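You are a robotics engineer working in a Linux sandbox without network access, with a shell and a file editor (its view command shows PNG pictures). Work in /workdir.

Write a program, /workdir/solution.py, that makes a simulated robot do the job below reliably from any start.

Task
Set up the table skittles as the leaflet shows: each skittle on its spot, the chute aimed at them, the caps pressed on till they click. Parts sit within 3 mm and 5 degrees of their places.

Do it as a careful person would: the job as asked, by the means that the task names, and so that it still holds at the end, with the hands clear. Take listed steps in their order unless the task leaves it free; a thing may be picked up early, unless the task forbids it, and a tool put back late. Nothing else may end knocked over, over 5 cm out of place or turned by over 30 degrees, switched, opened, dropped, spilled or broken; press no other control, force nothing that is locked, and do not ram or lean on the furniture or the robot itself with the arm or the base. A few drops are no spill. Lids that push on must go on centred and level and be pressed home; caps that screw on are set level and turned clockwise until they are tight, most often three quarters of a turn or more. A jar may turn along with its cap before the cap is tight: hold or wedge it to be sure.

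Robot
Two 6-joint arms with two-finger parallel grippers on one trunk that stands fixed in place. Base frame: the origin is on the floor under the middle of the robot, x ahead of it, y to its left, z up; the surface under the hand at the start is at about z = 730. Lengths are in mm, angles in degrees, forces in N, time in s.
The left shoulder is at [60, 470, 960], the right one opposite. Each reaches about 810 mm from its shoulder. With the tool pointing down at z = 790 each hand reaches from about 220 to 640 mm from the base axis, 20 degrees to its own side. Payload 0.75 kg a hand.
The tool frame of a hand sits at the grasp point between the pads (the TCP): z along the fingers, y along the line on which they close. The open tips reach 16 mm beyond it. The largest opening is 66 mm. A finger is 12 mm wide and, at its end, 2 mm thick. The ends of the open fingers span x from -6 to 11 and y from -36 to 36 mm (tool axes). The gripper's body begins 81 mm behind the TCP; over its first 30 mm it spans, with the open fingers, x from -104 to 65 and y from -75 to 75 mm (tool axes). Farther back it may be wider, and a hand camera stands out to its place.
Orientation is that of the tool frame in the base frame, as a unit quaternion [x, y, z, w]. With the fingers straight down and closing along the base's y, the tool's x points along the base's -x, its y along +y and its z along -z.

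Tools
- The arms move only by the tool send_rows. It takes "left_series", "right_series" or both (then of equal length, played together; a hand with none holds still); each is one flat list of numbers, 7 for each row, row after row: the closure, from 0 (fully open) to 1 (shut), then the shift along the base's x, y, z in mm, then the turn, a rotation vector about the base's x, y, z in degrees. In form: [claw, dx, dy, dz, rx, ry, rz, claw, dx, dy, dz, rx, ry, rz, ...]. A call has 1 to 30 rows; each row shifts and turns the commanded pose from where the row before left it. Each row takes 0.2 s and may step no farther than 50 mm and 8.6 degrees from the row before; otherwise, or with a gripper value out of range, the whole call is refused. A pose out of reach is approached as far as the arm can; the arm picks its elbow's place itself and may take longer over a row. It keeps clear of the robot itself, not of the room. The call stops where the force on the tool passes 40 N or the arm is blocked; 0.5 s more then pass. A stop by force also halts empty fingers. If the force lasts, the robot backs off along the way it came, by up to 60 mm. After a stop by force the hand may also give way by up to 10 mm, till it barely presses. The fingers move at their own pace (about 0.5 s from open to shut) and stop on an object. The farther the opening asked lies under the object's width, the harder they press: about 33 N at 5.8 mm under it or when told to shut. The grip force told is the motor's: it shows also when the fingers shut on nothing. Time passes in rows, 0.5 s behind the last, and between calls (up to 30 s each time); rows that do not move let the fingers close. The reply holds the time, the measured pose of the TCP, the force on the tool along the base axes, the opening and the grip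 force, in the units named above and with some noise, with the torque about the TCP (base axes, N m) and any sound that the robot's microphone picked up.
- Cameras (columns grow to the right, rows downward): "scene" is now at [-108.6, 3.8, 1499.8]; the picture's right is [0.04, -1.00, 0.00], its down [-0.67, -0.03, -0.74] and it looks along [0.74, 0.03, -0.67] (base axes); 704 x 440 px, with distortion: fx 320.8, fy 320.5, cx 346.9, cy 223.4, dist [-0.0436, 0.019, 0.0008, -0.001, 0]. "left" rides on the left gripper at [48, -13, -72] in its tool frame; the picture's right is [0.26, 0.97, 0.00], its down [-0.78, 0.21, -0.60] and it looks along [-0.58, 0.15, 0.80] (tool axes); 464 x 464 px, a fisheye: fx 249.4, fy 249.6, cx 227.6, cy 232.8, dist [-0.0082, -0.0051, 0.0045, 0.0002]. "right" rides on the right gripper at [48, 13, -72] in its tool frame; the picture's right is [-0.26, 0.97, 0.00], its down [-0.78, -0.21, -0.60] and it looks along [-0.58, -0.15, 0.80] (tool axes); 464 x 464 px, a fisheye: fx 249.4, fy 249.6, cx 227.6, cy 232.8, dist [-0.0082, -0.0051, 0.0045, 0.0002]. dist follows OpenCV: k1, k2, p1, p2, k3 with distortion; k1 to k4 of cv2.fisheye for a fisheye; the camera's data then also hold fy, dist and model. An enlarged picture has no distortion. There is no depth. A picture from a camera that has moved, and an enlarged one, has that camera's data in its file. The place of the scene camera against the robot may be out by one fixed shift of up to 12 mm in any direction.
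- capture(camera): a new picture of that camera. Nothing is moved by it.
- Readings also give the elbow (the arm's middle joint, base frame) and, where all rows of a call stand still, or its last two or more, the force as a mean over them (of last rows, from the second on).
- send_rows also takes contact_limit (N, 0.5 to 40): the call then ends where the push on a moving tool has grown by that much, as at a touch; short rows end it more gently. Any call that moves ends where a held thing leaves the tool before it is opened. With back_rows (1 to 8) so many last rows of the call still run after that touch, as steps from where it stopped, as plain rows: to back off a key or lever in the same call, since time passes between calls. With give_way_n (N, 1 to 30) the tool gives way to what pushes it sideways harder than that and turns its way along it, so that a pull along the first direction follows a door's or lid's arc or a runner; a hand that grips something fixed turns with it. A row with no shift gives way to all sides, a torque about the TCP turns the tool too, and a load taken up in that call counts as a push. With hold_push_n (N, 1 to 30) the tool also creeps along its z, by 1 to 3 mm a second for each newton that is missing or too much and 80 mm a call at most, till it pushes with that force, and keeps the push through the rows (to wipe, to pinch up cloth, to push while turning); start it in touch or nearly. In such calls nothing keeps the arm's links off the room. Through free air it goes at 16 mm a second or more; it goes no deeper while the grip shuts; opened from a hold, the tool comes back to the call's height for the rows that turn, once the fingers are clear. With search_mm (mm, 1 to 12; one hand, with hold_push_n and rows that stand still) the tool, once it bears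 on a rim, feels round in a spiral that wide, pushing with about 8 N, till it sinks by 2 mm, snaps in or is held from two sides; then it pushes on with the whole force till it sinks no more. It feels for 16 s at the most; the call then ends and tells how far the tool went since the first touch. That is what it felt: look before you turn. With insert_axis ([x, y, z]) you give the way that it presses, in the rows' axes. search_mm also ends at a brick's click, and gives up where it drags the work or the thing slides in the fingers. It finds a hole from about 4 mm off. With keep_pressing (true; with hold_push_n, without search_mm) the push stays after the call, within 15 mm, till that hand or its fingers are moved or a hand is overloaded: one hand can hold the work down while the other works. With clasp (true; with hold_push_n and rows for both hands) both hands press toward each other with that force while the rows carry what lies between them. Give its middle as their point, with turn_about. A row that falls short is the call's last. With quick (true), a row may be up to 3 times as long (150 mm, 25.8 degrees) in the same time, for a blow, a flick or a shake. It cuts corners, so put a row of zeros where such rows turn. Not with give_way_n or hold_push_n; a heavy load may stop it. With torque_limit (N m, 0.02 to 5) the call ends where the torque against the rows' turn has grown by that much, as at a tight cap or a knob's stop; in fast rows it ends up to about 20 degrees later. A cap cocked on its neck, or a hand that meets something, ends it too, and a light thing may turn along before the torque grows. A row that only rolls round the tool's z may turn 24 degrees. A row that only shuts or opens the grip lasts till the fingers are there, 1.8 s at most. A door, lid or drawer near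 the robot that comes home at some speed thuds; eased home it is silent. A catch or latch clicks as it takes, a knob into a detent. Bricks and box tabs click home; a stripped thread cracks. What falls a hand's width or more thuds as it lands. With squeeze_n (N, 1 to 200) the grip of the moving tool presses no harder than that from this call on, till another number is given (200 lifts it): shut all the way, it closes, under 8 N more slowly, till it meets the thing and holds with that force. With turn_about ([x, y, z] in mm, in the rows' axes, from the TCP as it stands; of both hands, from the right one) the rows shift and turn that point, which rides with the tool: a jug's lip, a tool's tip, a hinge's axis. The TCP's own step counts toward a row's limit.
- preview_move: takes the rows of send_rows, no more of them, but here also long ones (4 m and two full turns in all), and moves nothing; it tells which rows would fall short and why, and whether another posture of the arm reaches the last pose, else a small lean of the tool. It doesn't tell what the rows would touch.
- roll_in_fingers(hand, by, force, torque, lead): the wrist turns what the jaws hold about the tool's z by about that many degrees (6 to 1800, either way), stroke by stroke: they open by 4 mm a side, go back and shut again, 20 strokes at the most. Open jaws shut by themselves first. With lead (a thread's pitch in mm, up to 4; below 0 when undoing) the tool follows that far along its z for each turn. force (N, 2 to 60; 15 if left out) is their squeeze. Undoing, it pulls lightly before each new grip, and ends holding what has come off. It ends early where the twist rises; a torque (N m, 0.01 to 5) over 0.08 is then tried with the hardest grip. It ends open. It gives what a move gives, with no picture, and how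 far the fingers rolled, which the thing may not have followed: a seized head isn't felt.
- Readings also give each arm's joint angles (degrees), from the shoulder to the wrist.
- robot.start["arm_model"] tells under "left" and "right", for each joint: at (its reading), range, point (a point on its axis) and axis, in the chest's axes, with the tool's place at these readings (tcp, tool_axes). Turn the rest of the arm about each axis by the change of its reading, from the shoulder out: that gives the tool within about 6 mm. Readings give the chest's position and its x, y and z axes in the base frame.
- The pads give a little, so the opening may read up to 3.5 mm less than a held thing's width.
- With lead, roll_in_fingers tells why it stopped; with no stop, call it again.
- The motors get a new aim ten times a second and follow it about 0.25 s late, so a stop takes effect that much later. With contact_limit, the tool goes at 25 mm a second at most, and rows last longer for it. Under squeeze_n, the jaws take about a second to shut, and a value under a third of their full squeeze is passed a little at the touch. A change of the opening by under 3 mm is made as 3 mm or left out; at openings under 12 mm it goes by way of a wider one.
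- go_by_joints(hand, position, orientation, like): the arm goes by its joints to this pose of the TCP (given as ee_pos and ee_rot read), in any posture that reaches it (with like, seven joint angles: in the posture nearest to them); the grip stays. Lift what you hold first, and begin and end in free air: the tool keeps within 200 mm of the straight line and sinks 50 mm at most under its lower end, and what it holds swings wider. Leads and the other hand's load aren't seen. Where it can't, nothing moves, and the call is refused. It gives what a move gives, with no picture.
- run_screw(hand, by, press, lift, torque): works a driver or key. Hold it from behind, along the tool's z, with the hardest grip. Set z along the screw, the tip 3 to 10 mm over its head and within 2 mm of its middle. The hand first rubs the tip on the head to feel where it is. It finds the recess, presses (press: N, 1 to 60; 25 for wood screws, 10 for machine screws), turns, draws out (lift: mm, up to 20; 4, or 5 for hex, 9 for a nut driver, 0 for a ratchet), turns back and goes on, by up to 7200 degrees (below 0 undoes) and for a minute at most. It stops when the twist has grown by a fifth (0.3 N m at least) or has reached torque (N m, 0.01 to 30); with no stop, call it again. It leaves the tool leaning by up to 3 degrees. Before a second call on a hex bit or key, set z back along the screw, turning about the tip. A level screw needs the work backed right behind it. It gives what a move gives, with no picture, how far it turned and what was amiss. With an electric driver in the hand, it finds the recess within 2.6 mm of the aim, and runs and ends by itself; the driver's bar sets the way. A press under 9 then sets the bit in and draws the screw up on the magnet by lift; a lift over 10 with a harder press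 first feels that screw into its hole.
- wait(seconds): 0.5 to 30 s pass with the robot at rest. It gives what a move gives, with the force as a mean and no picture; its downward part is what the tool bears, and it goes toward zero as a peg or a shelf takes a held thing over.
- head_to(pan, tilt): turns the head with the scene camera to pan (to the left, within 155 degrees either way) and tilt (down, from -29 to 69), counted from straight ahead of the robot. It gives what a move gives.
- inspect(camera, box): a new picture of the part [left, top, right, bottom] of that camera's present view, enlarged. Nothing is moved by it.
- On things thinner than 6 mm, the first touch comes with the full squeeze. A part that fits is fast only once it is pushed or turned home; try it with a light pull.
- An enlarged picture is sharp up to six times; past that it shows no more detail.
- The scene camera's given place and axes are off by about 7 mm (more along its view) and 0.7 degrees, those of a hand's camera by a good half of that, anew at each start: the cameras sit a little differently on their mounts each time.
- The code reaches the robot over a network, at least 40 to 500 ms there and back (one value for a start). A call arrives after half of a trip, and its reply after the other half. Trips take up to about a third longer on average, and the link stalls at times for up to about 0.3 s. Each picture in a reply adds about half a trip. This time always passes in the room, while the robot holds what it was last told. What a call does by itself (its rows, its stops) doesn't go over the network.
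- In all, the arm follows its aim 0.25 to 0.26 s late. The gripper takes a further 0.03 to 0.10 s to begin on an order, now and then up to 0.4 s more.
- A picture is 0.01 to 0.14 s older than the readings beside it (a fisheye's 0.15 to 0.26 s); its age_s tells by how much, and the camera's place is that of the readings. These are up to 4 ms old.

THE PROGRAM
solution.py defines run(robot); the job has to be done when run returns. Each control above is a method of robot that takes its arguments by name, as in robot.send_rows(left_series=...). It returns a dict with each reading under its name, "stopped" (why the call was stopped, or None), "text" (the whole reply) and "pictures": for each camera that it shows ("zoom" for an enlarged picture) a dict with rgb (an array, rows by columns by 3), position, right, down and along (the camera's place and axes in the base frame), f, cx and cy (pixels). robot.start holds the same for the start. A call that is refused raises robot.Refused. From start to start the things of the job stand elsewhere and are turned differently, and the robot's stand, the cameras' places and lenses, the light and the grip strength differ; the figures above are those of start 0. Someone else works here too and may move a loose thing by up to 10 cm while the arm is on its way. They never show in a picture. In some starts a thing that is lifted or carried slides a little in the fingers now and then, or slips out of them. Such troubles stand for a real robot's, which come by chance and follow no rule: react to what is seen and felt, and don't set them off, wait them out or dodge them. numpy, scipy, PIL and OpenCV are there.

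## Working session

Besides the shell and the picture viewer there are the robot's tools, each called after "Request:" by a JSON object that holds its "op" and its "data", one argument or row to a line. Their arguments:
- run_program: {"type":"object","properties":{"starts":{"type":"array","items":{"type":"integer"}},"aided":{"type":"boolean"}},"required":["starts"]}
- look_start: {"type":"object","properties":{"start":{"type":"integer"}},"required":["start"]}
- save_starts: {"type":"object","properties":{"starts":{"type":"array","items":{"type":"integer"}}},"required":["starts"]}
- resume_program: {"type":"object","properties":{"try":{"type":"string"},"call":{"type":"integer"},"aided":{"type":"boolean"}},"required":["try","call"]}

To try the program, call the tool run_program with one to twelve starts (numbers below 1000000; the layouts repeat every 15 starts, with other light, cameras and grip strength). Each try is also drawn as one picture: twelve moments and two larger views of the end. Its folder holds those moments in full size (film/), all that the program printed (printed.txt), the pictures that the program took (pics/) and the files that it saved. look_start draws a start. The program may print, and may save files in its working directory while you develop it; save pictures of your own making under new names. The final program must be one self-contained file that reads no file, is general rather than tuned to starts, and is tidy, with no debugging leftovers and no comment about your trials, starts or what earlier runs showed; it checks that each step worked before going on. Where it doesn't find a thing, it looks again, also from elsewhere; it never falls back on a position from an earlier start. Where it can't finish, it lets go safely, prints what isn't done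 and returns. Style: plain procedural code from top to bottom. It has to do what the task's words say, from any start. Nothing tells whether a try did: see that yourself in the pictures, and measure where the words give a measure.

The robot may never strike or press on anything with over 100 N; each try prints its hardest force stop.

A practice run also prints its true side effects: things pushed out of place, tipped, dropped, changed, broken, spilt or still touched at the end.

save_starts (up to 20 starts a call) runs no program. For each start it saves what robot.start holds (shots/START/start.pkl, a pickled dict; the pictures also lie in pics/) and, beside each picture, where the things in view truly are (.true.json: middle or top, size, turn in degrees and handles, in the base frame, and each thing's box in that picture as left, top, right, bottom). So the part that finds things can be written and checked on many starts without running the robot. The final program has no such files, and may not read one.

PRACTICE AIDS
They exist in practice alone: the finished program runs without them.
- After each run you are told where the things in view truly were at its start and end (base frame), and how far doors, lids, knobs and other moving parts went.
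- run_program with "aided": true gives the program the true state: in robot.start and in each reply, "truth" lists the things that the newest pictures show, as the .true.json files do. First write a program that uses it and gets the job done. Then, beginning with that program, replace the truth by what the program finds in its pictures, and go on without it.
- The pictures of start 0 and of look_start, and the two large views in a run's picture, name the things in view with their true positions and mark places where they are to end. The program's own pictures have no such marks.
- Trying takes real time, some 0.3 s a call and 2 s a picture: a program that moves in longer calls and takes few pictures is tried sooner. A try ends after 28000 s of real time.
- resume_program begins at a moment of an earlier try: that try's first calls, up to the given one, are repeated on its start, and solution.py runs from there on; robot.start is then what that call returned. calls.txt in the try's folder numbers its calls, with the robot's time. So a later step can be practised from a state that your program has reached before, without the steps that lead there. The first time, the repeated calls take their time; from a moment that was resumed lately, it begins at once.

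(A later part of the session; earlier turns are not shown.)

View /workdir/v/see.jpg

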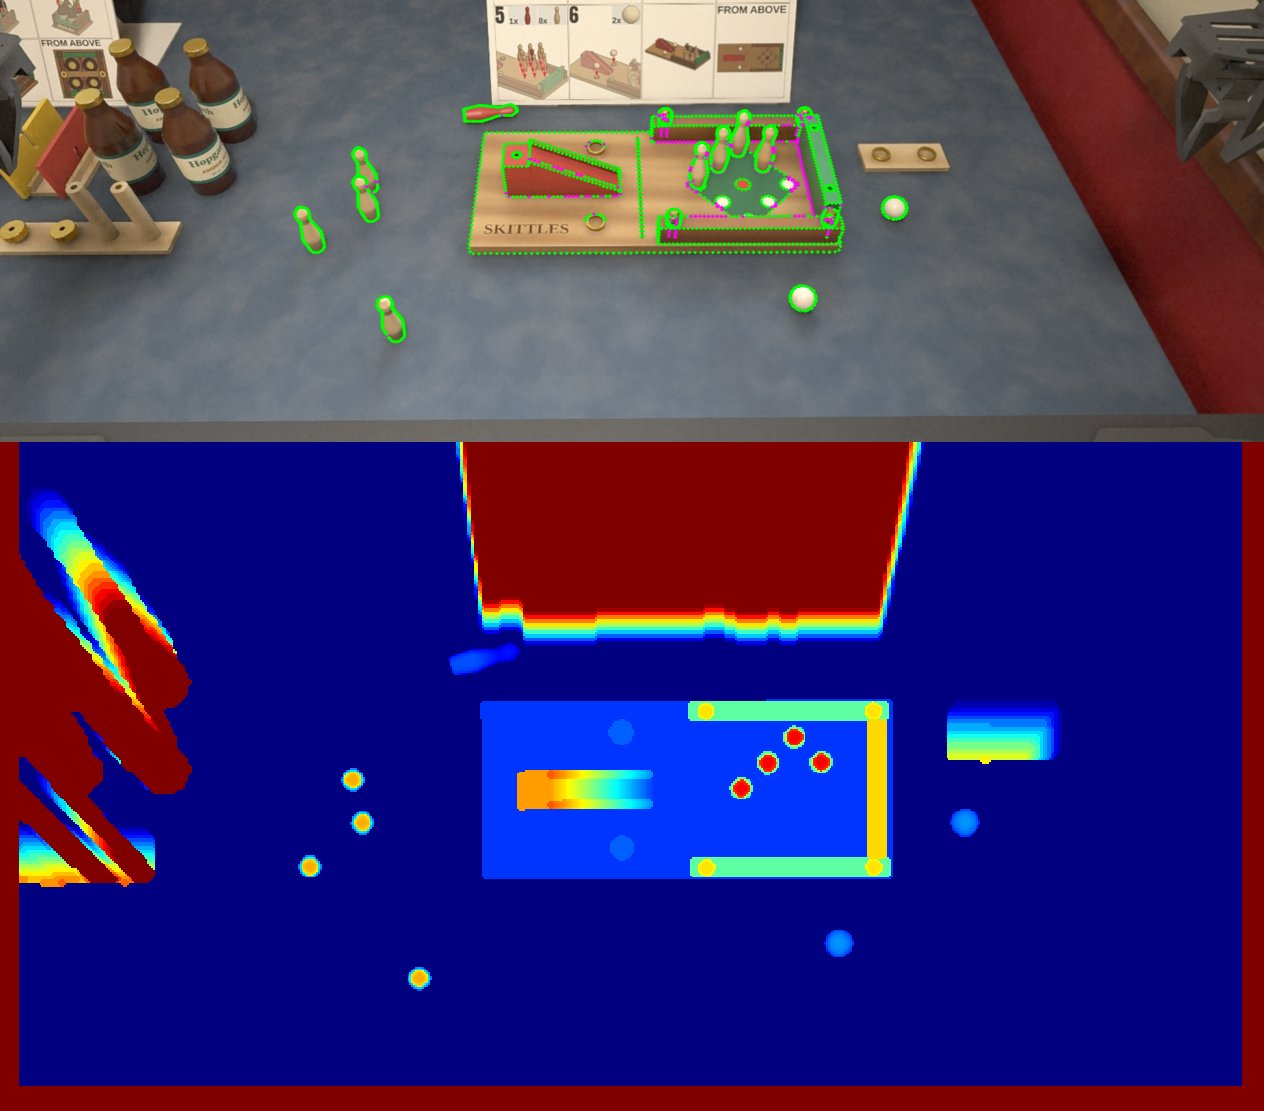

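```bash
cd /workdir && wc -l src/* && ls runs | tail -12
```

```text
   93 src/p1_math.py
  296 src/p2_shapes.py
  199 src/p3_vision.py
  177 src/p4_arm.py
  219 src/p5_find.py
  239 src/p6_plan.py
  179 src/p7_survey.py
  329 src/p8_skills.py
  100 src/p9_main.py
 1831 total
021_start18
021_start19
021_start9
022_start1
023_start100
023_start101
023_start102
023_start104
023_start108
023_start109
023_start112
023_start99
```

```bash
cd /workdir && cat src/p6*
```

```text
# ---------------------------------------------------------------- planning

CELLS = lattice(CORNER[0] - 1 + 2 * np.arange(2 * ROWS), CORNER[1] - 1 + 2 * np.arange(2 * COLUMNS)).reshape(2 * ROWS, -1, 2)
BERTHS = ((2, np.inf), (6, 2.0), (12, 0.7), (22, 0.25))  # what it costs to come this near to a thing
TIPS = np.array([0, -14, 14, -22, 22, -30, 30]) * DEG
RELAY = 3.0
PLINTH = (205, 850)  # how far ahead and how high the robot's own body reaches
WALLS = 660


def cell_of(points):
    index = ((points[..., :2] - CELLS[0, 0]) / 2 + 0.5).astype(int)
    return np.clip(index[..., 0], 0, 2 * ROWS - 1), np.clip(index[..., 1], 0, 2 * COLUMNS - 1)


def raised(heights, things):
    """The height map with these bodies in it."""
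    heights = heights.copy()
    for shape, T in things:
        for planes, corners in zip(shape['solids'], shape['corners']):
            rows, columns = cell_of(put(T, corners))
            patch = np.s_[rows.min():rows.max() + 1, columns.min():columns.max() + 1]
            normals = planes[:, :3] @ T[:3, :3].T
            slant = np.where(abs(normals[:, 2]) < 1e-6, 1e-6, normals[:, 2])
            z = (normals @ T[:3, 3] - planes[:, 3] - CELLS[patch] @ normals[:, :2].T) / slant
            top, bottom = np.where(slant > 0, z, np.inf).min(-1), np.where(slant < 0, z, -np.inf).max(-1)
            heights[patch] = np.maximum(heights[patch], np.where(top > bottom, top, 0))
    return heights


def widened(heights, berth):
    return cv2.dilate(heights, cv2.getStructuringElement(cv2.MORPH_ELLIPSE, (berth + 1, berth + 1)))


def space_of(world, but=None):
    """Height maps of all things, widened by each berth."""
    heights = raised(TABLE + world['clutter'].repeat(2, 0).repeat(2, 1), bodies(world, but))
    heights[CELLS[..., 0] < PLINTH[0]] = PLINTH[1]
    heights[abs(CELLS[..., 1]) > WALLS] = 2 * TABLE
    return [widened(heights, berth) for berth, _ in BERTHS]


def hand_cost(arm, poses, points, space):
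    """How awkward these tool poses are; infinite where the hand cannot come straight down to them."""
    q = joints_for(arm, poses)
    able = (leeway(arm, q) > 0.7 * DEG) & reachable(arm, joints_for(arm, shifted(poses, 90 * UP))) & (poses[:, 2, 2] < -0.55)
    q, T, costs = q[able], poses[able], np.full(len(poses), np.inf)
    tilt, slant = np.arccos(np.minimum(-T[:, 2, 2], 1)), np.arccos(T[:, 2, :3] @ unit(arm['mount'][:3, 3]))
    cost = 0.4 * (tilt / (35 * DEG)) ** 2 + 0.6 * (slant / (60 * DEG)) ** 2
    cost += (np.maximum(50 * DEG - q[:, 2], 0) / (25 * DEG)) ** 2 + 0.8 * np.maximum(3 - leeway(arm, q) / DEG, 0)
    cost += 0.05 * np.maximum(np.maximum(LIMITS[0] - q, q - LIMITS[1])[:, 3:].max(1) / DEG + 12, 0)
    skin = put(T, points)
    cell = cell_of(skin)
    for (berth, price), heights in zip(BERTHS, space):
        headroom = np.minimum(berth, 1.5 + 0.2 * (16 - points[:, 2]))
        cost[(skin[..., 2] - headroom < heights[cell]).any(1)] += price
    costs[able] = cost
    return costs


def options(arm, kind, T, holds, space, tips=(0,)):
    """For each grip on a part at T, the least cost and the tool pose that has it.

    A bar that is out of reach from above can be gripped askew; it then tips into line with the closing fingers.
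    """
    about = KINDS[kind]
    pivots = frame(put(holds, [(PAD, 0, 8)])[:, 0])
    rolls = frame(R=rot(0, tips))[:, None, None]
    poses = (T @ about['turns'][:, None] @ pivots @ rolls @ inv(pivots) @ holds).reshape(-1, len(holds), 4, 4)
    costs = np.full(poses.shape[:2], np.inf)
    space = [raised(space[0], [(about['shape'], T)]), *space[1:]]
    for i, jaws in enumerate(about['jaws']):
        slope = np.tile(abs((T @ about['turns'])[:, 2, 1 + i]), len(tips))[:, None] + np.zeros(len(holds))
        fitting = (slope < (0.3 if about['round'] else 0.12)) & [jaws_for(kind, hold) is jaws for hold in holds]
        costs[fitting] = hand_cost(arm, poses[fitting], jaws['hand'], space) + 3 * slope[fitting]
    costs += np.repeat([0.6 * bool(tip) + (tip / (30 * DEG)) ** 2 for tip in tips], len(about['turns']))[:, None]
    return costs.min(0), poses[costs.argmin(0), np.arange(len(holds))]


def grip_prices(kind):
    """Grips far from a part's balance point cost more, and so do those that hide a skittle from the camera."""
    about = KINDS[kind]
    points = put(about['grips'], [(PAD, 0, 8)])[:, 0]
    return ((points[:, 0] - about['balance']) / 75) ** 2 + 0.6 * (points[:, 2] < about['shape']['high'][2] - 45) * about['round']


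def stations(world, kind, rests, space):
    """Poses on bare, level ground at which a part can be set down: most between the arms, some before each."""
    about, found = KINDS[kind], []
    places = lattice(np.arange(250.0, 640, 15), np.arange(-405.0, 406, 15), [TABLE])
    places += np.outer(over_board(world, places), (DECK - TABLE) * UP)
    between = np.maximum(*[norm(places - shoulder(hand)) for hand in SIDE])
    before = [norm(places - (380, 300 * side, TABLE)) for side in SIDE.values()]
    hollows = -widened(-space[0] * (CELLS[..., 0] > 235) * world['top'].repeat(2, 0).repeat(2, 1), 16)
    for rest in rests:
        corners = put(rest, np.vstack(about['shape']['corners']))
        low, high = corners.min(0), corners.max(0)
        footprint = lattice(*[np.linspace(low[i], high[i], 2 + int((high[i] - low[i]) / 12)) for i in (0, 1)], [0])
        upright = rest[2, 2] > 0.99
        yaws = np.arange(0, 2 * np.pi / (len(about['turns']) if upright else 1) - 0.01, 30 * DEG)
        for yaw in yaws:
            poses = frame(places, rot(2, yaw))
            cell = cell_of(put(poses, footprint))
            free = ((space[3][cell] < places[:, 2:] + 1) & (hollows[cell] > places[:, 2:] - 1)).all(1)
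            free &= upright | (places[:, 2] == TABLE)
            for distances in [between] * 7 + before * 2 if len(yaws) == 1 else [between] * 2 + before:
                if free.any():
                    best = np.where(free, distances, np.inf).argmin()
                    found.append(poses[best] @ rest)
                    free &= norm(places - places[best]) > 60
    return found


def plan(arms, world, part, target, space):
    """The cheapest way to bring a part to the target, or to any station if that is None.

    Gives its cost and its first leg: the arm, the tool pose at which it grips, the grip, and where it sets the part.
    """
    kind = part['kind']
    about = KINDS[kind]
    prices = grip_prices(kind) + world['variety'] * np.random.random(len(about['grips']))
    tips = TIPS if lean(part['T']) < 0.1 and not about['round'] else (0,)
    starts = [options(arm, kind, part['T'], about['grips'], space, tips) for arm in arms.values()]
    if kind == 'ball':
        starts = [(0 * prices + costs.min(), poses[[costs.argmin()] * len(prices)]) for costs, poses in starts]
    first = np.concatenate([costs + prices for costs, _ in starts])
    if not np.isfinite(first).any():
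        return np.inf, None

    def costs_at(T):
        return np.concatenate([options(arm, kind, T, about['grips'], space)[0] for arm in arms.values()])

    stops, costs, to_go = [], np.zeros((0, len(first))), np.zeros(0)
    if target is not None:
        stops, costs, to_go = [target], costs_at(target)[None], np.zeros(1)
    if target is None or not (first + costs).min() <= first.min() + costs.min() + RELAY:
        rests = about['rests'] if fallen(part) else about['rests'][:1]
        spare = stations(world, kind, rests, space)
        stops, costs = stops + spare, np.vstack([costs, *map(costs_at, spare)])
        to_go = np.r_[to_go, np.full(len(spare), 0 if target is None else np.inf)]
        for _ in range(4):
            arrival = (costs + to_go[:, None]).min(0, initial=np.inf)
            to_go = np.minimum(to_go, RELAY + (costs + np.tile(prices, 2) + arrival).min(1))
    totals = first + costs + to_go[:, None]
    if not np.isfinite(totals).any():
        return np.inf, None
    stop, grip = np.unravel_index(totals.argmin(), totals.shape)
    side, grip = divmod(grip, len(prices))
    arm, hold = list(arms.values())[side], about['grips'][grip]
    end = options(arm, kind, stops[stop], hold[None], space)[1][0]
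    return totals.min(), {'arm': arm, 'start': starts[side][1][grip], 'hold': hold, 'to': end @ inv(hold),
                          'arrives': target is not None and stop == 0}


def wanted_for(world, slot):
    """The loose parts that may move next for a slot, each with its target: the slot, or None to get it out of the way."""
    target, shape = world['board'] @ slot['T'], KINDS[slot['kind']]['shape']
    loose = sorted((part for part in world['parts'] if not part['slot']), key=lambda part: norm(middle_of(part) - target[:3, 3]))
    in_the_way = [part for part in loose if overlaps([(shape, target)], KINDS[part['kind']]['shape'], part['T'])
                  or fallen(part) and over_board(world, middle_of(part))]
    if in_the_way:
        return [(part, target if len(in_the_way) == 1 and part['kind'] == slot['kind'] else None) for part in in_the_way]
    return [(part, target) for part in loose if part['kind'] == slot['kind']]


def choose(arms, world, wanted):
    """The part to move next, its first leg and its target. That may be a neighbour that hems a wanted part in."""
    best = (np.inf, None, None, None)
    for part, target in wanted:
        cost, leg = plan(arms, world, part, target, space_of(world, part))
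        best = min(best, (cost, part, leg, target), key=lambda choice: choice[0])
        if best[0] < 1.5 + RELAY:
            return best[1:]
    for part, target in wanted[:2]:
        middle, room = middle_of(part), KINDS[part['kind']]['shape']['radius'] + 110
        near = sorted((other for other in world['parts'] if other is not part and norm(middle_of(other) - middle) < room
                       and not (other['slot'] and other['slot']['entry'])), key=lambda other: norm(middle_of(other) - middle))
        elsewhere = {**world, 'top': world['top'] * (norm(PLACES - middle) > room + 30).reshape(ROWS, -1)}
        for group in [[other] for other in near[:3]] + [near[:count + 1] for count in range(1, len(near))]:
            cost = RELAY * sum(1 + 3 * bool(other['slot']) for other in group)
            if cost + RELAY < best[0]:
                cleared = {**world, 'parts': [rest for rest in world['parts'] if all(rest is not other for other in group)]}
                cost += plan(arms, cleared, part, target, space_of(cleared, part))[0]
                for other in group if cost < best[0] else []:
                    extra, leg = plan(arms, elsewhere, other, None, space_of(world, other))
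                    best = min(best, (cost + extra, other, leg, None), key=lambda choice: choice[0])
    return best[1:]


def moving_points(arm):
    points = hand_points(66 * (1 - arm['claw']))
    if arm['load']:
        points = np.vstack([points, put(arm['load']['held'], KINDS[arm['load']['kind']]['shape']['edges'][:, :3])])
    return points


def route(arm, T, space):
    """Joint angles from where the arm is, up and over all things to above T, and how high above T they end."""
    points, A = moving_points(arm), tool_pose(arm, arm['goal'])
    heights = [max(TABLE + 120 - put(end, points)[:, 2].min(), least) for end, least in ((A, 0), (T, 15))]
    up, down = column(arm, A, heights[0]), column(arm, T, heights[1])
    halfway = tool_pose(arm, (up[-1] + down[-1]) / 2)
    inward, best = unit((shoulder(arm['hand']) - halfway[:3, 3]) * [1, 1, 0]), (-np.inf, [])
    for higher, nearer in sorted(lattice([0, 40, 80, 140], [0, 50, 110]), key=sum):
        via = joints_for(arm, shifted(halfway, higher * UP + nearer * inward))
        if reachable(arm, via):
            skin = put(tool_pose(arm, np.vstack([np.linspace(up[-1], via, 16), np.linspace(via, down[-1], 16)])), points)
            cell = cell_of(skin)
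            merit = sum(min((skin[..., 2] - layer[cell]).min(), 20) for layer in space[1:])
            best = max(best, (merit, [via]), key=lambda choice: choice[0])
    return up[1:] + best[1], heights[1]


def low_route(arm, T, space):
    """A route for a load, if there is one, that keeps close to the ground and so rather goes round things than over them."""
    points, ends = moving_points(arm), (arm['goal'], joints_for(arm, T))
    strides = norm(np.diff(put(tool_pose(arm, np.linspace(*ends, 9)), points), axis=0)).max(1)
    line = tool_pose(arm, np.linspace(*ends, 4 + int(strides.sum() / 12)))
    aside = np.outer(np.sin(np.linspace(0, np.pi, len(line))), unit(np.cross(UP, (line[-1] - line[0])[:3, 3])))
    best = (np.inf, None)
    for bulge in np.linspace(-1, 1, 11) * min(norm((line[-1] - line[0])[:2, 3]) / 2, 160):
        skin = put(shifted(line, bulge * aside), points)
        tops = (space[3][cell_of(skin)] + 22 - skin[..., 2]).max(1) + line[:, 2, 3]
        tops[[0, -1]] = np.maximum(tops[[0, -1]], line[[0, -1], 2, 3] + (0, 15))
        lifts = minimum_filter1d(maximum_filter1d(tops, 9), 7) - line[:, 2, 3]
        poses = shifted(line, bulge * aside + np.outer(lifts, UP))
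        q, path = joints_for(arm, poses), (poses @ arm['load']['held'])[:, :3, 3]
        if reachable(arm, q).all() and abs(np.diff(q, axis=0)).max() < 45 * DEG:
            exposure = norm(np.diff(path, axis=0)) @ (path[1:, 2] - TABLE + 10)
            choice = (exposure, (column(arm, line[0], lifts[0])[1:] + list(q[1:-1]), lifts[-1]))
            best = min(best, choice, key=lambda choice: choice[0])
    return best[1]


def travel(robot, arm, T, space):
    approach, height = arm['load'] and low_route(arm, T, space) or route(arm, T, space)
    lower(robot, arm, T, height, approach, 0.8)
```

```bash
cd /workdir && cat src/p8* src/p9*
```

```text
# ---------------------------------------------------------------- picking and placing

PINCH = frame((PAD, 0, 8))
SPIRAL = [1.2 * np.sqrt(i) * np.array([np.cos(2.4 * i), np.sin(2.4 * i), 0]) for i in (0, *range(10))]
BEARING = 5.0  # the upward force, in N, that tells of a touch
STROKE = 20.0  # the joints come to rest alike only after a way down this long


def clearance(kind, T, tool):
    """How far the tool must rise for its finger tips to be above a part at T."""
    skin = jaws_for(kind, inv(T) @ tool)['hand']
    return put(T, np.vstack(KINDS[kind]['shape']['corners']))[:, 2].max() - put(tool, skin)[:, 2].min() + 3


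def see_load(view, fingers, arm):
    """Measures how the held part sits in the fingers: as it was gripped, unless the picture tells of a slide."""
    load, tool = arm['load'], fingers[1]
    if arm['opening'] < 6:
        raise Trouble(f"the {load['kind']} has slipped out of the fingers")
    shape, to_camera = KINDS[load['kind']]['shape'], inv(view['T']) @ tool

    def follow(held, doubt):
        pinch = inv(held) @ PINCH
        prior = spread(doubt * np.array([1, 0.5, 1, 1.2, 1.2, 0.8]), pinch)
        if 'skittle' in load['kind']:  # its head follows the closing fingers while its foot stays
            prior = prior / 4 + spread((0.3, 0.3, 0.3, 2, 2, 2), frame(R=pinch[:3, :3]))
        found = track(view, shape, to_camera @ held, prior, [(fingers[0], to_camera)], 5)
        change = untwist(inv(to_camera @ held) @ found['T'])
        return {**found, 'T': inv(to_camera) @ found['T'], 'surprise': change @ np.linalg.solve(prior, change)}

    found = follow(load['gripped'], load['doubt'])
    slid = load['doubt'] > 1 or found['surprise'] > 12
    if found['surprise'] > 12:
        found = follow(found['T'], 3)
    if found['share'] < (0.5 if load['kind'] == 'cap' else 0.85):
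        slides = lattice(np.arange(-15, 16, 1.5), [0], np.arange(-6, 16, 1.5))
        guesses, hidden = [], silhouettes(view, [fingers])
        for angle in np.arange(-39, 40, 3) * DEG:
            poses = PINCH @ frame(slides, rot(1, angle)) @ inv(PINCH) @ load['gripped']
            scores = sweep(view, shape, tool @ poses, 1, hidden)
            guesses.append((scores.max(), poses[scores.argmax()]))
        other = follow(max(guesses, key=lambda guess: guess[0])[1], 3)
        if other['share'] > found['share'] + 0.08 and other['count'] > 1.15 * found['count']:
            found, slid = other, True
    load['seen'] = found['share'] > 0.4
    if load['seen']:
        load.update(held=found['T'], doubt=1, gripped=found['T'] if slid else load['gripped'])


def load_pose(arm):
    return tool_pose(arm, arm['q']) @ arm['load']['held']


def holding(arm, to, height):
    """The tool pose at which the held part is this high above the pose `to`."""
    return shifted(to, height * UP) @ inv(arm['load']['held'])


def load_astray(arm, to):
    return astray(arm['load']['kind'], load_pose(arm), to)


def below_load(arm, to):
    """The pose `to`, shifted sideways to lie right under the held part."""
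    return shifted(to, (load_pose(arm) - to)[:3, 3] * [1, 1, 0])


def still_fits(arm, to, space):
    """Whether the hand can bring its load to the pose `to`, however that has slid in the fingers."""
    load = arm['load']
    slide = untwist(inv(PINCH) @ load['held'] @ load['hold'] @ PINCH)
    if norm(slide[:3]) < 4 and norm(slide[3:]) < 5 * DEG and reachable(arm, joints_for(arm, holding(arm, to, -3))):
        return load['seen']
    return load['seen'] and np.isfinite(hand_cost(arm, holding(arm, to, 2)[None], load['jaws']['hand'], space)[0])


def rivals(world, part):
    """Other poses of a loose part that look much like its own from afar."""
    about, T = KINDS[part['kind']], part['T']
    if part['kind'] == 'cap' and not part['slot']:
        poses = frame(ground_under(world, middle_of(part)), rot(2, np.arange(0, 360, 20) * DEG))
        return [poses[0] @ about['rests'][0], *poses @ about['rests'][1]]
    return [] if about['round'] else list(T @ frame(lattice(np.arange(-105.0, 106, 14), [0], [0])))


def sight_part(view, world, part, T, others, reach):
    """A part's pose as a hand's camera sees it, if that is about T."""
    kind, shape = part['kind'], KINDS[part['kind']]['shape']
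    found, *fits = [fit(view, shape, guess, (5, 5, 0.7, 0.3, 0.3, 3), others, reach) for guess in (T, *rivals(world, {**part, 'T': T}))]
    best = max([found, *fits], key=lambda other: other['share'] - 0.04 * (other is not found) - (other['sight'] < 0.5 * found['sight']))
    if best['share'] < 0.62 or not shows_colour(view, shape, best['T'], others):
        refute(world, part)
        search_close(view, world, others[-1], middle_of(part))
        raise Trouble(f'the {kind} is not where it was seen')
    if norm((best['T'] - T)[:3, 3]) > 14 or best['T'][:3, 2] @ T[:3, 2] < np.cos(15 * DEG):
        part.update(T=settled(world, kind, best['T']), hidden=True)
        raise Trouble(f'the {kind} lies otherwise than it seemed')
    return best['T']


def home_in(robot, arm, world, part, start):
    """Brings the open fingers to just over a part, steering by the hand's camera.

    Gives the part's pose as this hand sees it, and how high above the tool pose for it the hand is.
    """
    kind, T, grip = part['kind'], part['T'], inv(part['T']) @ start
    clear = clearance(kind, T, start) + 3
    arm['claw'] = 1 - jaws_for(kind, grip)['opening'] / 66
    travel(robot, arm, shifted(start, (clear + 22) * UP), space_of(world))
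    for reach in (11, 5):
        view, fingers = look(robot, arm)
        T = sight_part(view, world, part, T, [*bodies(world, part), fingers], reach)
        if reach == 11:
            lower(robot, arm, shifted(T @ grip, clear * UP), STROKE)
    for _ in range(4):
        if norm((tool_pose(arm, arm['q']) - T @ grip)[:2, 3]) < 3:
            break
        lower(robot, arm, shifted(T @ grip, clear * UP), STROKE)
    return T, clear


def pick(robot, world, part, leg):
    """Grips a part and lifts it."""
    arm, kind, jaws = leg['arm'], part['kind'], jaws_for(part['kind'], leg['hold'])
    T, clear = home_in(robot, arm, world, part, leg['start'])
    tool = T @ inv(part['T']) @ leg['start']
    for attempt in range(5):
        lower(robot, arm, tool, STROKE if attempt else clear, learn=0.4)
        miss = (tool_pose(arm, arm['q']) - tool)[:3, 3]
        if miss[2] > 4 and arm['force'][2] > 2 * BEARING:
            raise Trouble(f'the fingers do not get round the {kind}')
        if norm(miss * [1, 1, 0.8]) < 1.8 + 0.3 * attempt:
            break
    part.update(hidden=False, slot=None)
    set_fingers(robot, arm, 0)
    if not jaws['width'] - 9 < arm['opening'] < jaws['width'] + 6:
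        raise Trouble(f'the grip missed the {kind}')
    miss = untwist(inv(tool_pose(arm, arm['q']) @ PINCH) @ tool @ PINCH) * [1, 0, 1, 0, 1, 0]
    held = PINCH @ twist(miss) @ inv(PINCH) @ inv(leg['hold'])
    doubt = 3 if abs(tool[2, 1]) > 0.2 or fallen(part) else 1
    arm['load'] = {'kind': kind, 'jaws': jaws, 'hold': leg['hold'], 'held': held, 'gripped': held, 'doubt': doubt,
                   'origin': tool @ inv(leg['hold'])}
    rise(robot, arm, 20)
    see_load(*look(robot, arm), arm)


def poise(robot, arm, to, height):
    """Brings the held part to rest this high above `to`, coming down anew till it is right over that."""
    for attempt in range(7):
        lower(robot, arm, holding(arm, to, height), STROKE)
        side, above = load_astray(arm, to)
        if max(side, abs(above - height) / 2) < 0.75 + 0.15 * attempt:
            break


def sink(robot, arm, to, height):
    """Lets the held part on down to this height above `to`, or till it bears on something."""
    for extra in (0, 2, 4, 6):
        T = holding(arm, to, height - extra)
        lower(robot, arm, T, max((tool_pose(arm, arm['goal']) - T)[2, 3], 0), learn=0)
        if load_astray(arm, to)[1] < height + 1.5 or arm['force'][2] > BEARING:
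            break


def see_place(robot, arm, world, part, to):
    """Looks at the held part and at the board; gives the pose `to` on the board as this hand must aim at it."""
    view, fingers = look(robot, arm)
    see_load(view, fingers, arm)
    others = [*bodies(world, part)[1:], fingers, (KINDS[part['kind']]['shape'], load_pose(arm))]
    found = fit(view, BOARD, world['board'], (4, 4, 1.5, 0.5, 0.5, 1), others, 8, to[:3, 3])
    if found['share'] < 0.45 and found['sight'] > 0.03:
        raise Trouble('the board is not where it was seen')
    return found['T'] @ inv(world['board']) @ to


def line_up(robot, arm, world, part, to, aim, height, offset=np.zeros(3)):
    """Poises the held part over its slot till the camera shows it there."""
    for attempt in range(4):
        poise(robot, arm, shifted(aim, offset), height)
        aim = see_place(robot, arm, world, part, to)
        if load_astray(arm, shifted(aim, offset))[0] < 1.0 + 0.25 * attempt:
            break
    return aim


def stand(robot, arm, world, part, to, aim):
    """Sets the held part on its spot."""
    for attempt in range(4):
        aim = line_up(robot, arm, world, part, to, aim, 3)
        sink(robot, arm, aim, 0)
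        if load_astray(arm, aim)[0] < 1.3 + 0.2 * attempt:
            break
    return aim


def thread(robot, arm, world, part, to, aim, entry):
    """Lowers the held part on its pins. Where it stands on their tips, it tries beside that, in a spiral."""
    for offset in SPIRAL:
        aim = line_up(robot, arm, world, part, to, aim, entry + 3.5, offset)
        sink(robot, arm, shifted(aim, offset), entry - 8)
        aim = see_place(robot, arm, world, part, to)
        above, stalls = load_astray(arm, aim)[1], 0
        while above < entry - 4.5:
            if part['kind'] == 'cap' or above < 2.2 + stalls or stalls > 2:
                return aim
            sink(robot, arm, aim if stalls % 2 else below_load(arm, aim), max(above - 16, -0.5))
            aim = see_place(robot, arm, world, part, to)
            stalls += load_astray(arm, aim)[1] > above - 2.5
            above = load_astray(arm, aim)[1]
    raise Trouble(f"the {part['kind']} does not find its pins")


def press_home(robot, arm, T):
    """Presses a cap at T with the tips of the shut fingers, harder step by step, till it snaps."""
    R = tool_pose(arm, arm['goal'])[:3, :3]
    tip = (PAD + np.clip(-20 * R[2, 0], -4, 4), 0, 16)
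    tool = frame(put(T, KINDS['cap']['shape']['high'] * UP), R) @ inv(frame(tip))
    set_fingers(robot, arm, 0)
    arm['load'] = {'kind': 'cap', 'held': inv(tool) @ T}
    try:
        poise(robot, arm, T, 7)
        sink(robot, arm, T, 0)
        T, idle, push = below_load(arm, T), arm['force'], np.zeros(3)
        for force in np.arange(6, 50, 3.5):
            if arm['snapped'] or arm['force'][2] > 34:
                break
            push = np.r_[push[:2] + 0.3 * (arm['force'] - idle)[:2], -force]
            bear(robot, arm, holding(arm, T, load_astray(arm, T)[1] - 1.5), push)
        bear(robot, arm, holding(arm, T, load_astray(arm, T)[1]), np.zeros(3))
    finally:
        arm['load'] = None
    rise(robot, arm, 25)
    if not arm['snapped']:
        raise Trouble('the cap does not click')


def press_again(robot, arms, world, part):
    """Returns to a cap that sits on its pin but has not clicked."""
    space, holds = space_of(world, part), KINDS['cap']['grips']
    arm = arms[min(arms, key=lambda hand: norm(middle_of(part) - shoulder(hand)))]
    costs, poses = options(arm, 'cap', part['T'], holds, space)
    start = poses[(costs + 3 * poses[:, 2, 2] + world['variety'] * np.random.random(len(holds))).argmin()]
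    press_home(robot, arm, home_in(robot, arm, world, part, start)[0])


def release(robot, arm, to):
    kind = arm['load']['kind']
    set_fingers(robot, arm, arm['load']['jaws']['opening'])
    arm['load'] = None
    rise(robot, arm, clearance(kind, to, tool_pose(arm, arm['goal'])) + 10)


def set_down(robot, arm, part, to, space):
    """Sets the held part down on bare ground, which rights it if it has swung too far in the fingers."""
    travel(robot, arm, holding(arm, to, 25), space)
    see_load(*look(robot, arm), arm)
    if not still_fits(arm, to, space):
        arm['load']['held'] = inv(arm['load']['hold'])
    try:
        lower(robot, arm, holding(arm, to, 7), STROKE)
        sink(robot, arm, to, 0)
    finally:
        part['T'] = below_load(arm, to)
        release(robot, arm, to)


def put_in(robot, arm, world, part, to, slot, space):
    """Sets the held part in its slot, lets go and checks how it sits."""
    kind, entry = part['kind'], slot['entry']
    fits = still_fits(arm, to, space)
    if fits:
        travel(robot, arm, holding(arm, to, entry + 30), space)
        aim = see_place(robot, arm, world, part, to)
    if not fits or not still_fits(arm, aim, space):
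        raise Trouble(f'the {kind} has slid in the fingers')
    lower(robot, arm, holding(arm, aim, entry + 10), STROKE)
    aim = thread(robot, arm, world, part, to, aim, entry) if entry else stand(robot, arm, world, part, to, aim)
    part['T'] = to
    release(robot, arm, aim)
    view, fingers = look(robot, arm)
    shape, shift = KINDS[kind]['shape'], aim @ inv(to)
    others = [(other, shift @ T) for other, T in bodies(world, part)] + [fingers]
    board = fit(view, BOARD, others[0][1], (3, 3, 1.5, 0.5, 0.5, 1), [*others[1:], (shape, aim)], 5, aim[:3, 3])['T']
    found = fit(view, shape, board @ inv(world['board']) @ to, (3, 3, 0.2, 0.2, 0.2, 2), [(BOARD, board), *others[1:]], 5)
    part['T'] = world['board'] @ inv(board) @ found['T']
    if found['share'] < (0.75 if kind == 'cap' else 0.5) or astray(kind, part['T'], to)[0] > (2.6 if entry else 2.2):
        raise Trouble(f'the {kind} does not sit in its place')
    part['slot'] = slot
    if kind == 'cap' and not arm['snapped']:
        press_home(robot, arm, found['T'])


def move(robot, arms, world, part, leg, target, slot):
    """Brings a part to its slot, in several legs if need be, or out of the way if there is no target."""
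    space = space_of(world, part)
    for _ in range(6):
        arm = leg['arm']
        pick(robot, world, part, leg)
        if leg['arrives']:
            return put_in(robot, arm, world, part, leg['to'], slot, space)
        set_down(robot, arm, part, leg['to'], space)
        leg = None if target is None else plan(arms, world, part, target, space)[1]
        if not leg:
            return
        if leg['arm'] is not arm:
            park(robot, arm, world)


def put_aside(robot, arm, world, part):
    """Sets a part that the hand still holds down on bare ground, or else back where it was taken."""
    kind, space, load = part['kind'], space_of(world, part), arm['load']
    rise(robot, arm, 50)
    see_load(*look(robot, arm), arm)
    spare = stations(world, kind, KINDS[kind]['rests'], space)
    for hold in (inv(load['held']), load['hold']):
        ends = [options(arm, kind, T, hold[None], space) for T in spare]
        prices = [cost[0] + 3 * (lean(T) > 0.1) for (cost, _), T in zip(ends, spare)]
        if np.isfinite(prices).any():
            load['held'] = inv(hold)
            return set_down(robot, arm, part, ends[np.argmin(prices)][1][0] @ inv(hold), space)
    set_down(robot, arm, part, load['origin'], space)


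def let_go(robot, arm):
    arm['load'] = None
    if arm['claw'] == 1 and arm['opening'] > 6:
        set_fingers(robot, arm, min(arm['opening'] + 16, 66))


# ---------------------------------------------------------------- the job

TRIES = 10


def attempt(step, robot, *arguments):
    """Runs a step, and tells whether it worked."""
    try:
        step(robot, *arguments)
    except (Trouble, robot.Refused) as trouble:
        print(trouble)
        return False
    return True


def open_slots(world):
    """The slots not yet done, in the leaflet's order: the near rail before the far one, else the far slots first."""
    def order(slot):
        place = (world['board'] @ slot['T'])[:3, 3]
        return slot['step'], place[0] if slot['kind'] == 'rail' else -min(norm(place - shoulder(hand)) for hand in SIDE)

    def done(slot):
        return occupant(world, slot) and (slot['kind'] != 'cap' or occupant(world, slot)['fast'])

    return sorted((slot for slot in SLOTS if not done(slot)), key=order)


def fill(robot, arms, world, slot):
    """One try at a slot."""
    if occupant(world, slot):
        return press_again(robot, arms, world, occupant(world, slot))
    if world['lost'] and missing(world, world['lost']) or not wanted_for(world, slot):
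        look_around(robot, arms, world, world['lost'] or slot['kind'])
    wanted, world['lost'] = wanted_for(world, slot), None
    world['taken'], leg, target = choose(arms, world, wanted)
    if not leg:
        for part, _ in wanted:
            refute(world, part)
        raise Trouble(f"no {slot['kind']} is within reach")
    move(robot, arms, world, world['taken'], leg, target, slot)


def clear_hands(robot, arms, world):
    """Whatever has gone wrong, the hands end empty and out of the way."""
    for arm in arms.values():
        for _ in range(3):
            if arm['load'] and arm['opening'] > 6 and not arm['snapped']:
                attempt(put_aside, robot, arm, world, world['taken'])
        attempt(let_go, robot, arm)
        if not attempt(park, robot, arm, world) and not attempt(park, robot, arm, world):
            attempt(anchor, robot, arm)


def work(robot, arms, world):
    """Fills the slots one after the other, with a new survey before each try."""
    tries = world['tries']
    while True:
        slots = open_slots(world)
        railless = any(slot['kind'] == 'rail' for slot in slots)
        slots = [slot for slot in slots if tries.count(id(slot)) < TRIES and not (railless and slot['kind'] == 'cap')]
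        if not slots:
            break
        slot = slots[0]
        world.update(variety=min(0.5 * tries.count(id(slot)), 1.5), taken=occupant(world, slot))
        tries.append(id(slot))
        for arm in arms.values():
            arm['snapped'] = False
        attempt(fill, robot, arms, world, slot)
        clear_hands(robot, arms, world)
        if slot['kind'] == 'cap' and world['taken'] and any(arm['snapped'] for arm in arms.values()):
            world['taken'].update(T=world['board'] @ slot['T'], slot=slot, fast=True)
        survey(robot, world)
        if world['taken'] and all(part is not world['taken'] for part in world['parts']):
            world['lost'] = world['taken']['kind']
    undone = [slot['kind'] for slot in open_slots(world)]
    print('not done: ' + ', '.join(undone) if undone else 'the skittles are set up')


def run(robot):
    arms = {hand: new_arm(robot.start, hand) for hand in SIDE}
    try:
        for arm in arms.values():
            anchor(robot, arm)
        world = new_world(robot)
    except (Trouble, robot.Refused) as trouble:
        return print(f'nothing is set up: {trouble}')
    survey(robot, world)
    for arm in arms.values():
        for _ in range(3):
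            board = world['board']
            calibrated = attempt(calibrate, robot, arm, world)
            clear_hands(robot, arms, world)
            survey(robot, world)
            if calibrated and norm(put(board, RAIL_PINS) - put(world['board'], RAIL_PINS)).max() < 2.5:
                break
        else:
            return print(f"nothing is set up: the {arm['hand']} hand's true place is not known")
    work(robot, arms, world)
```

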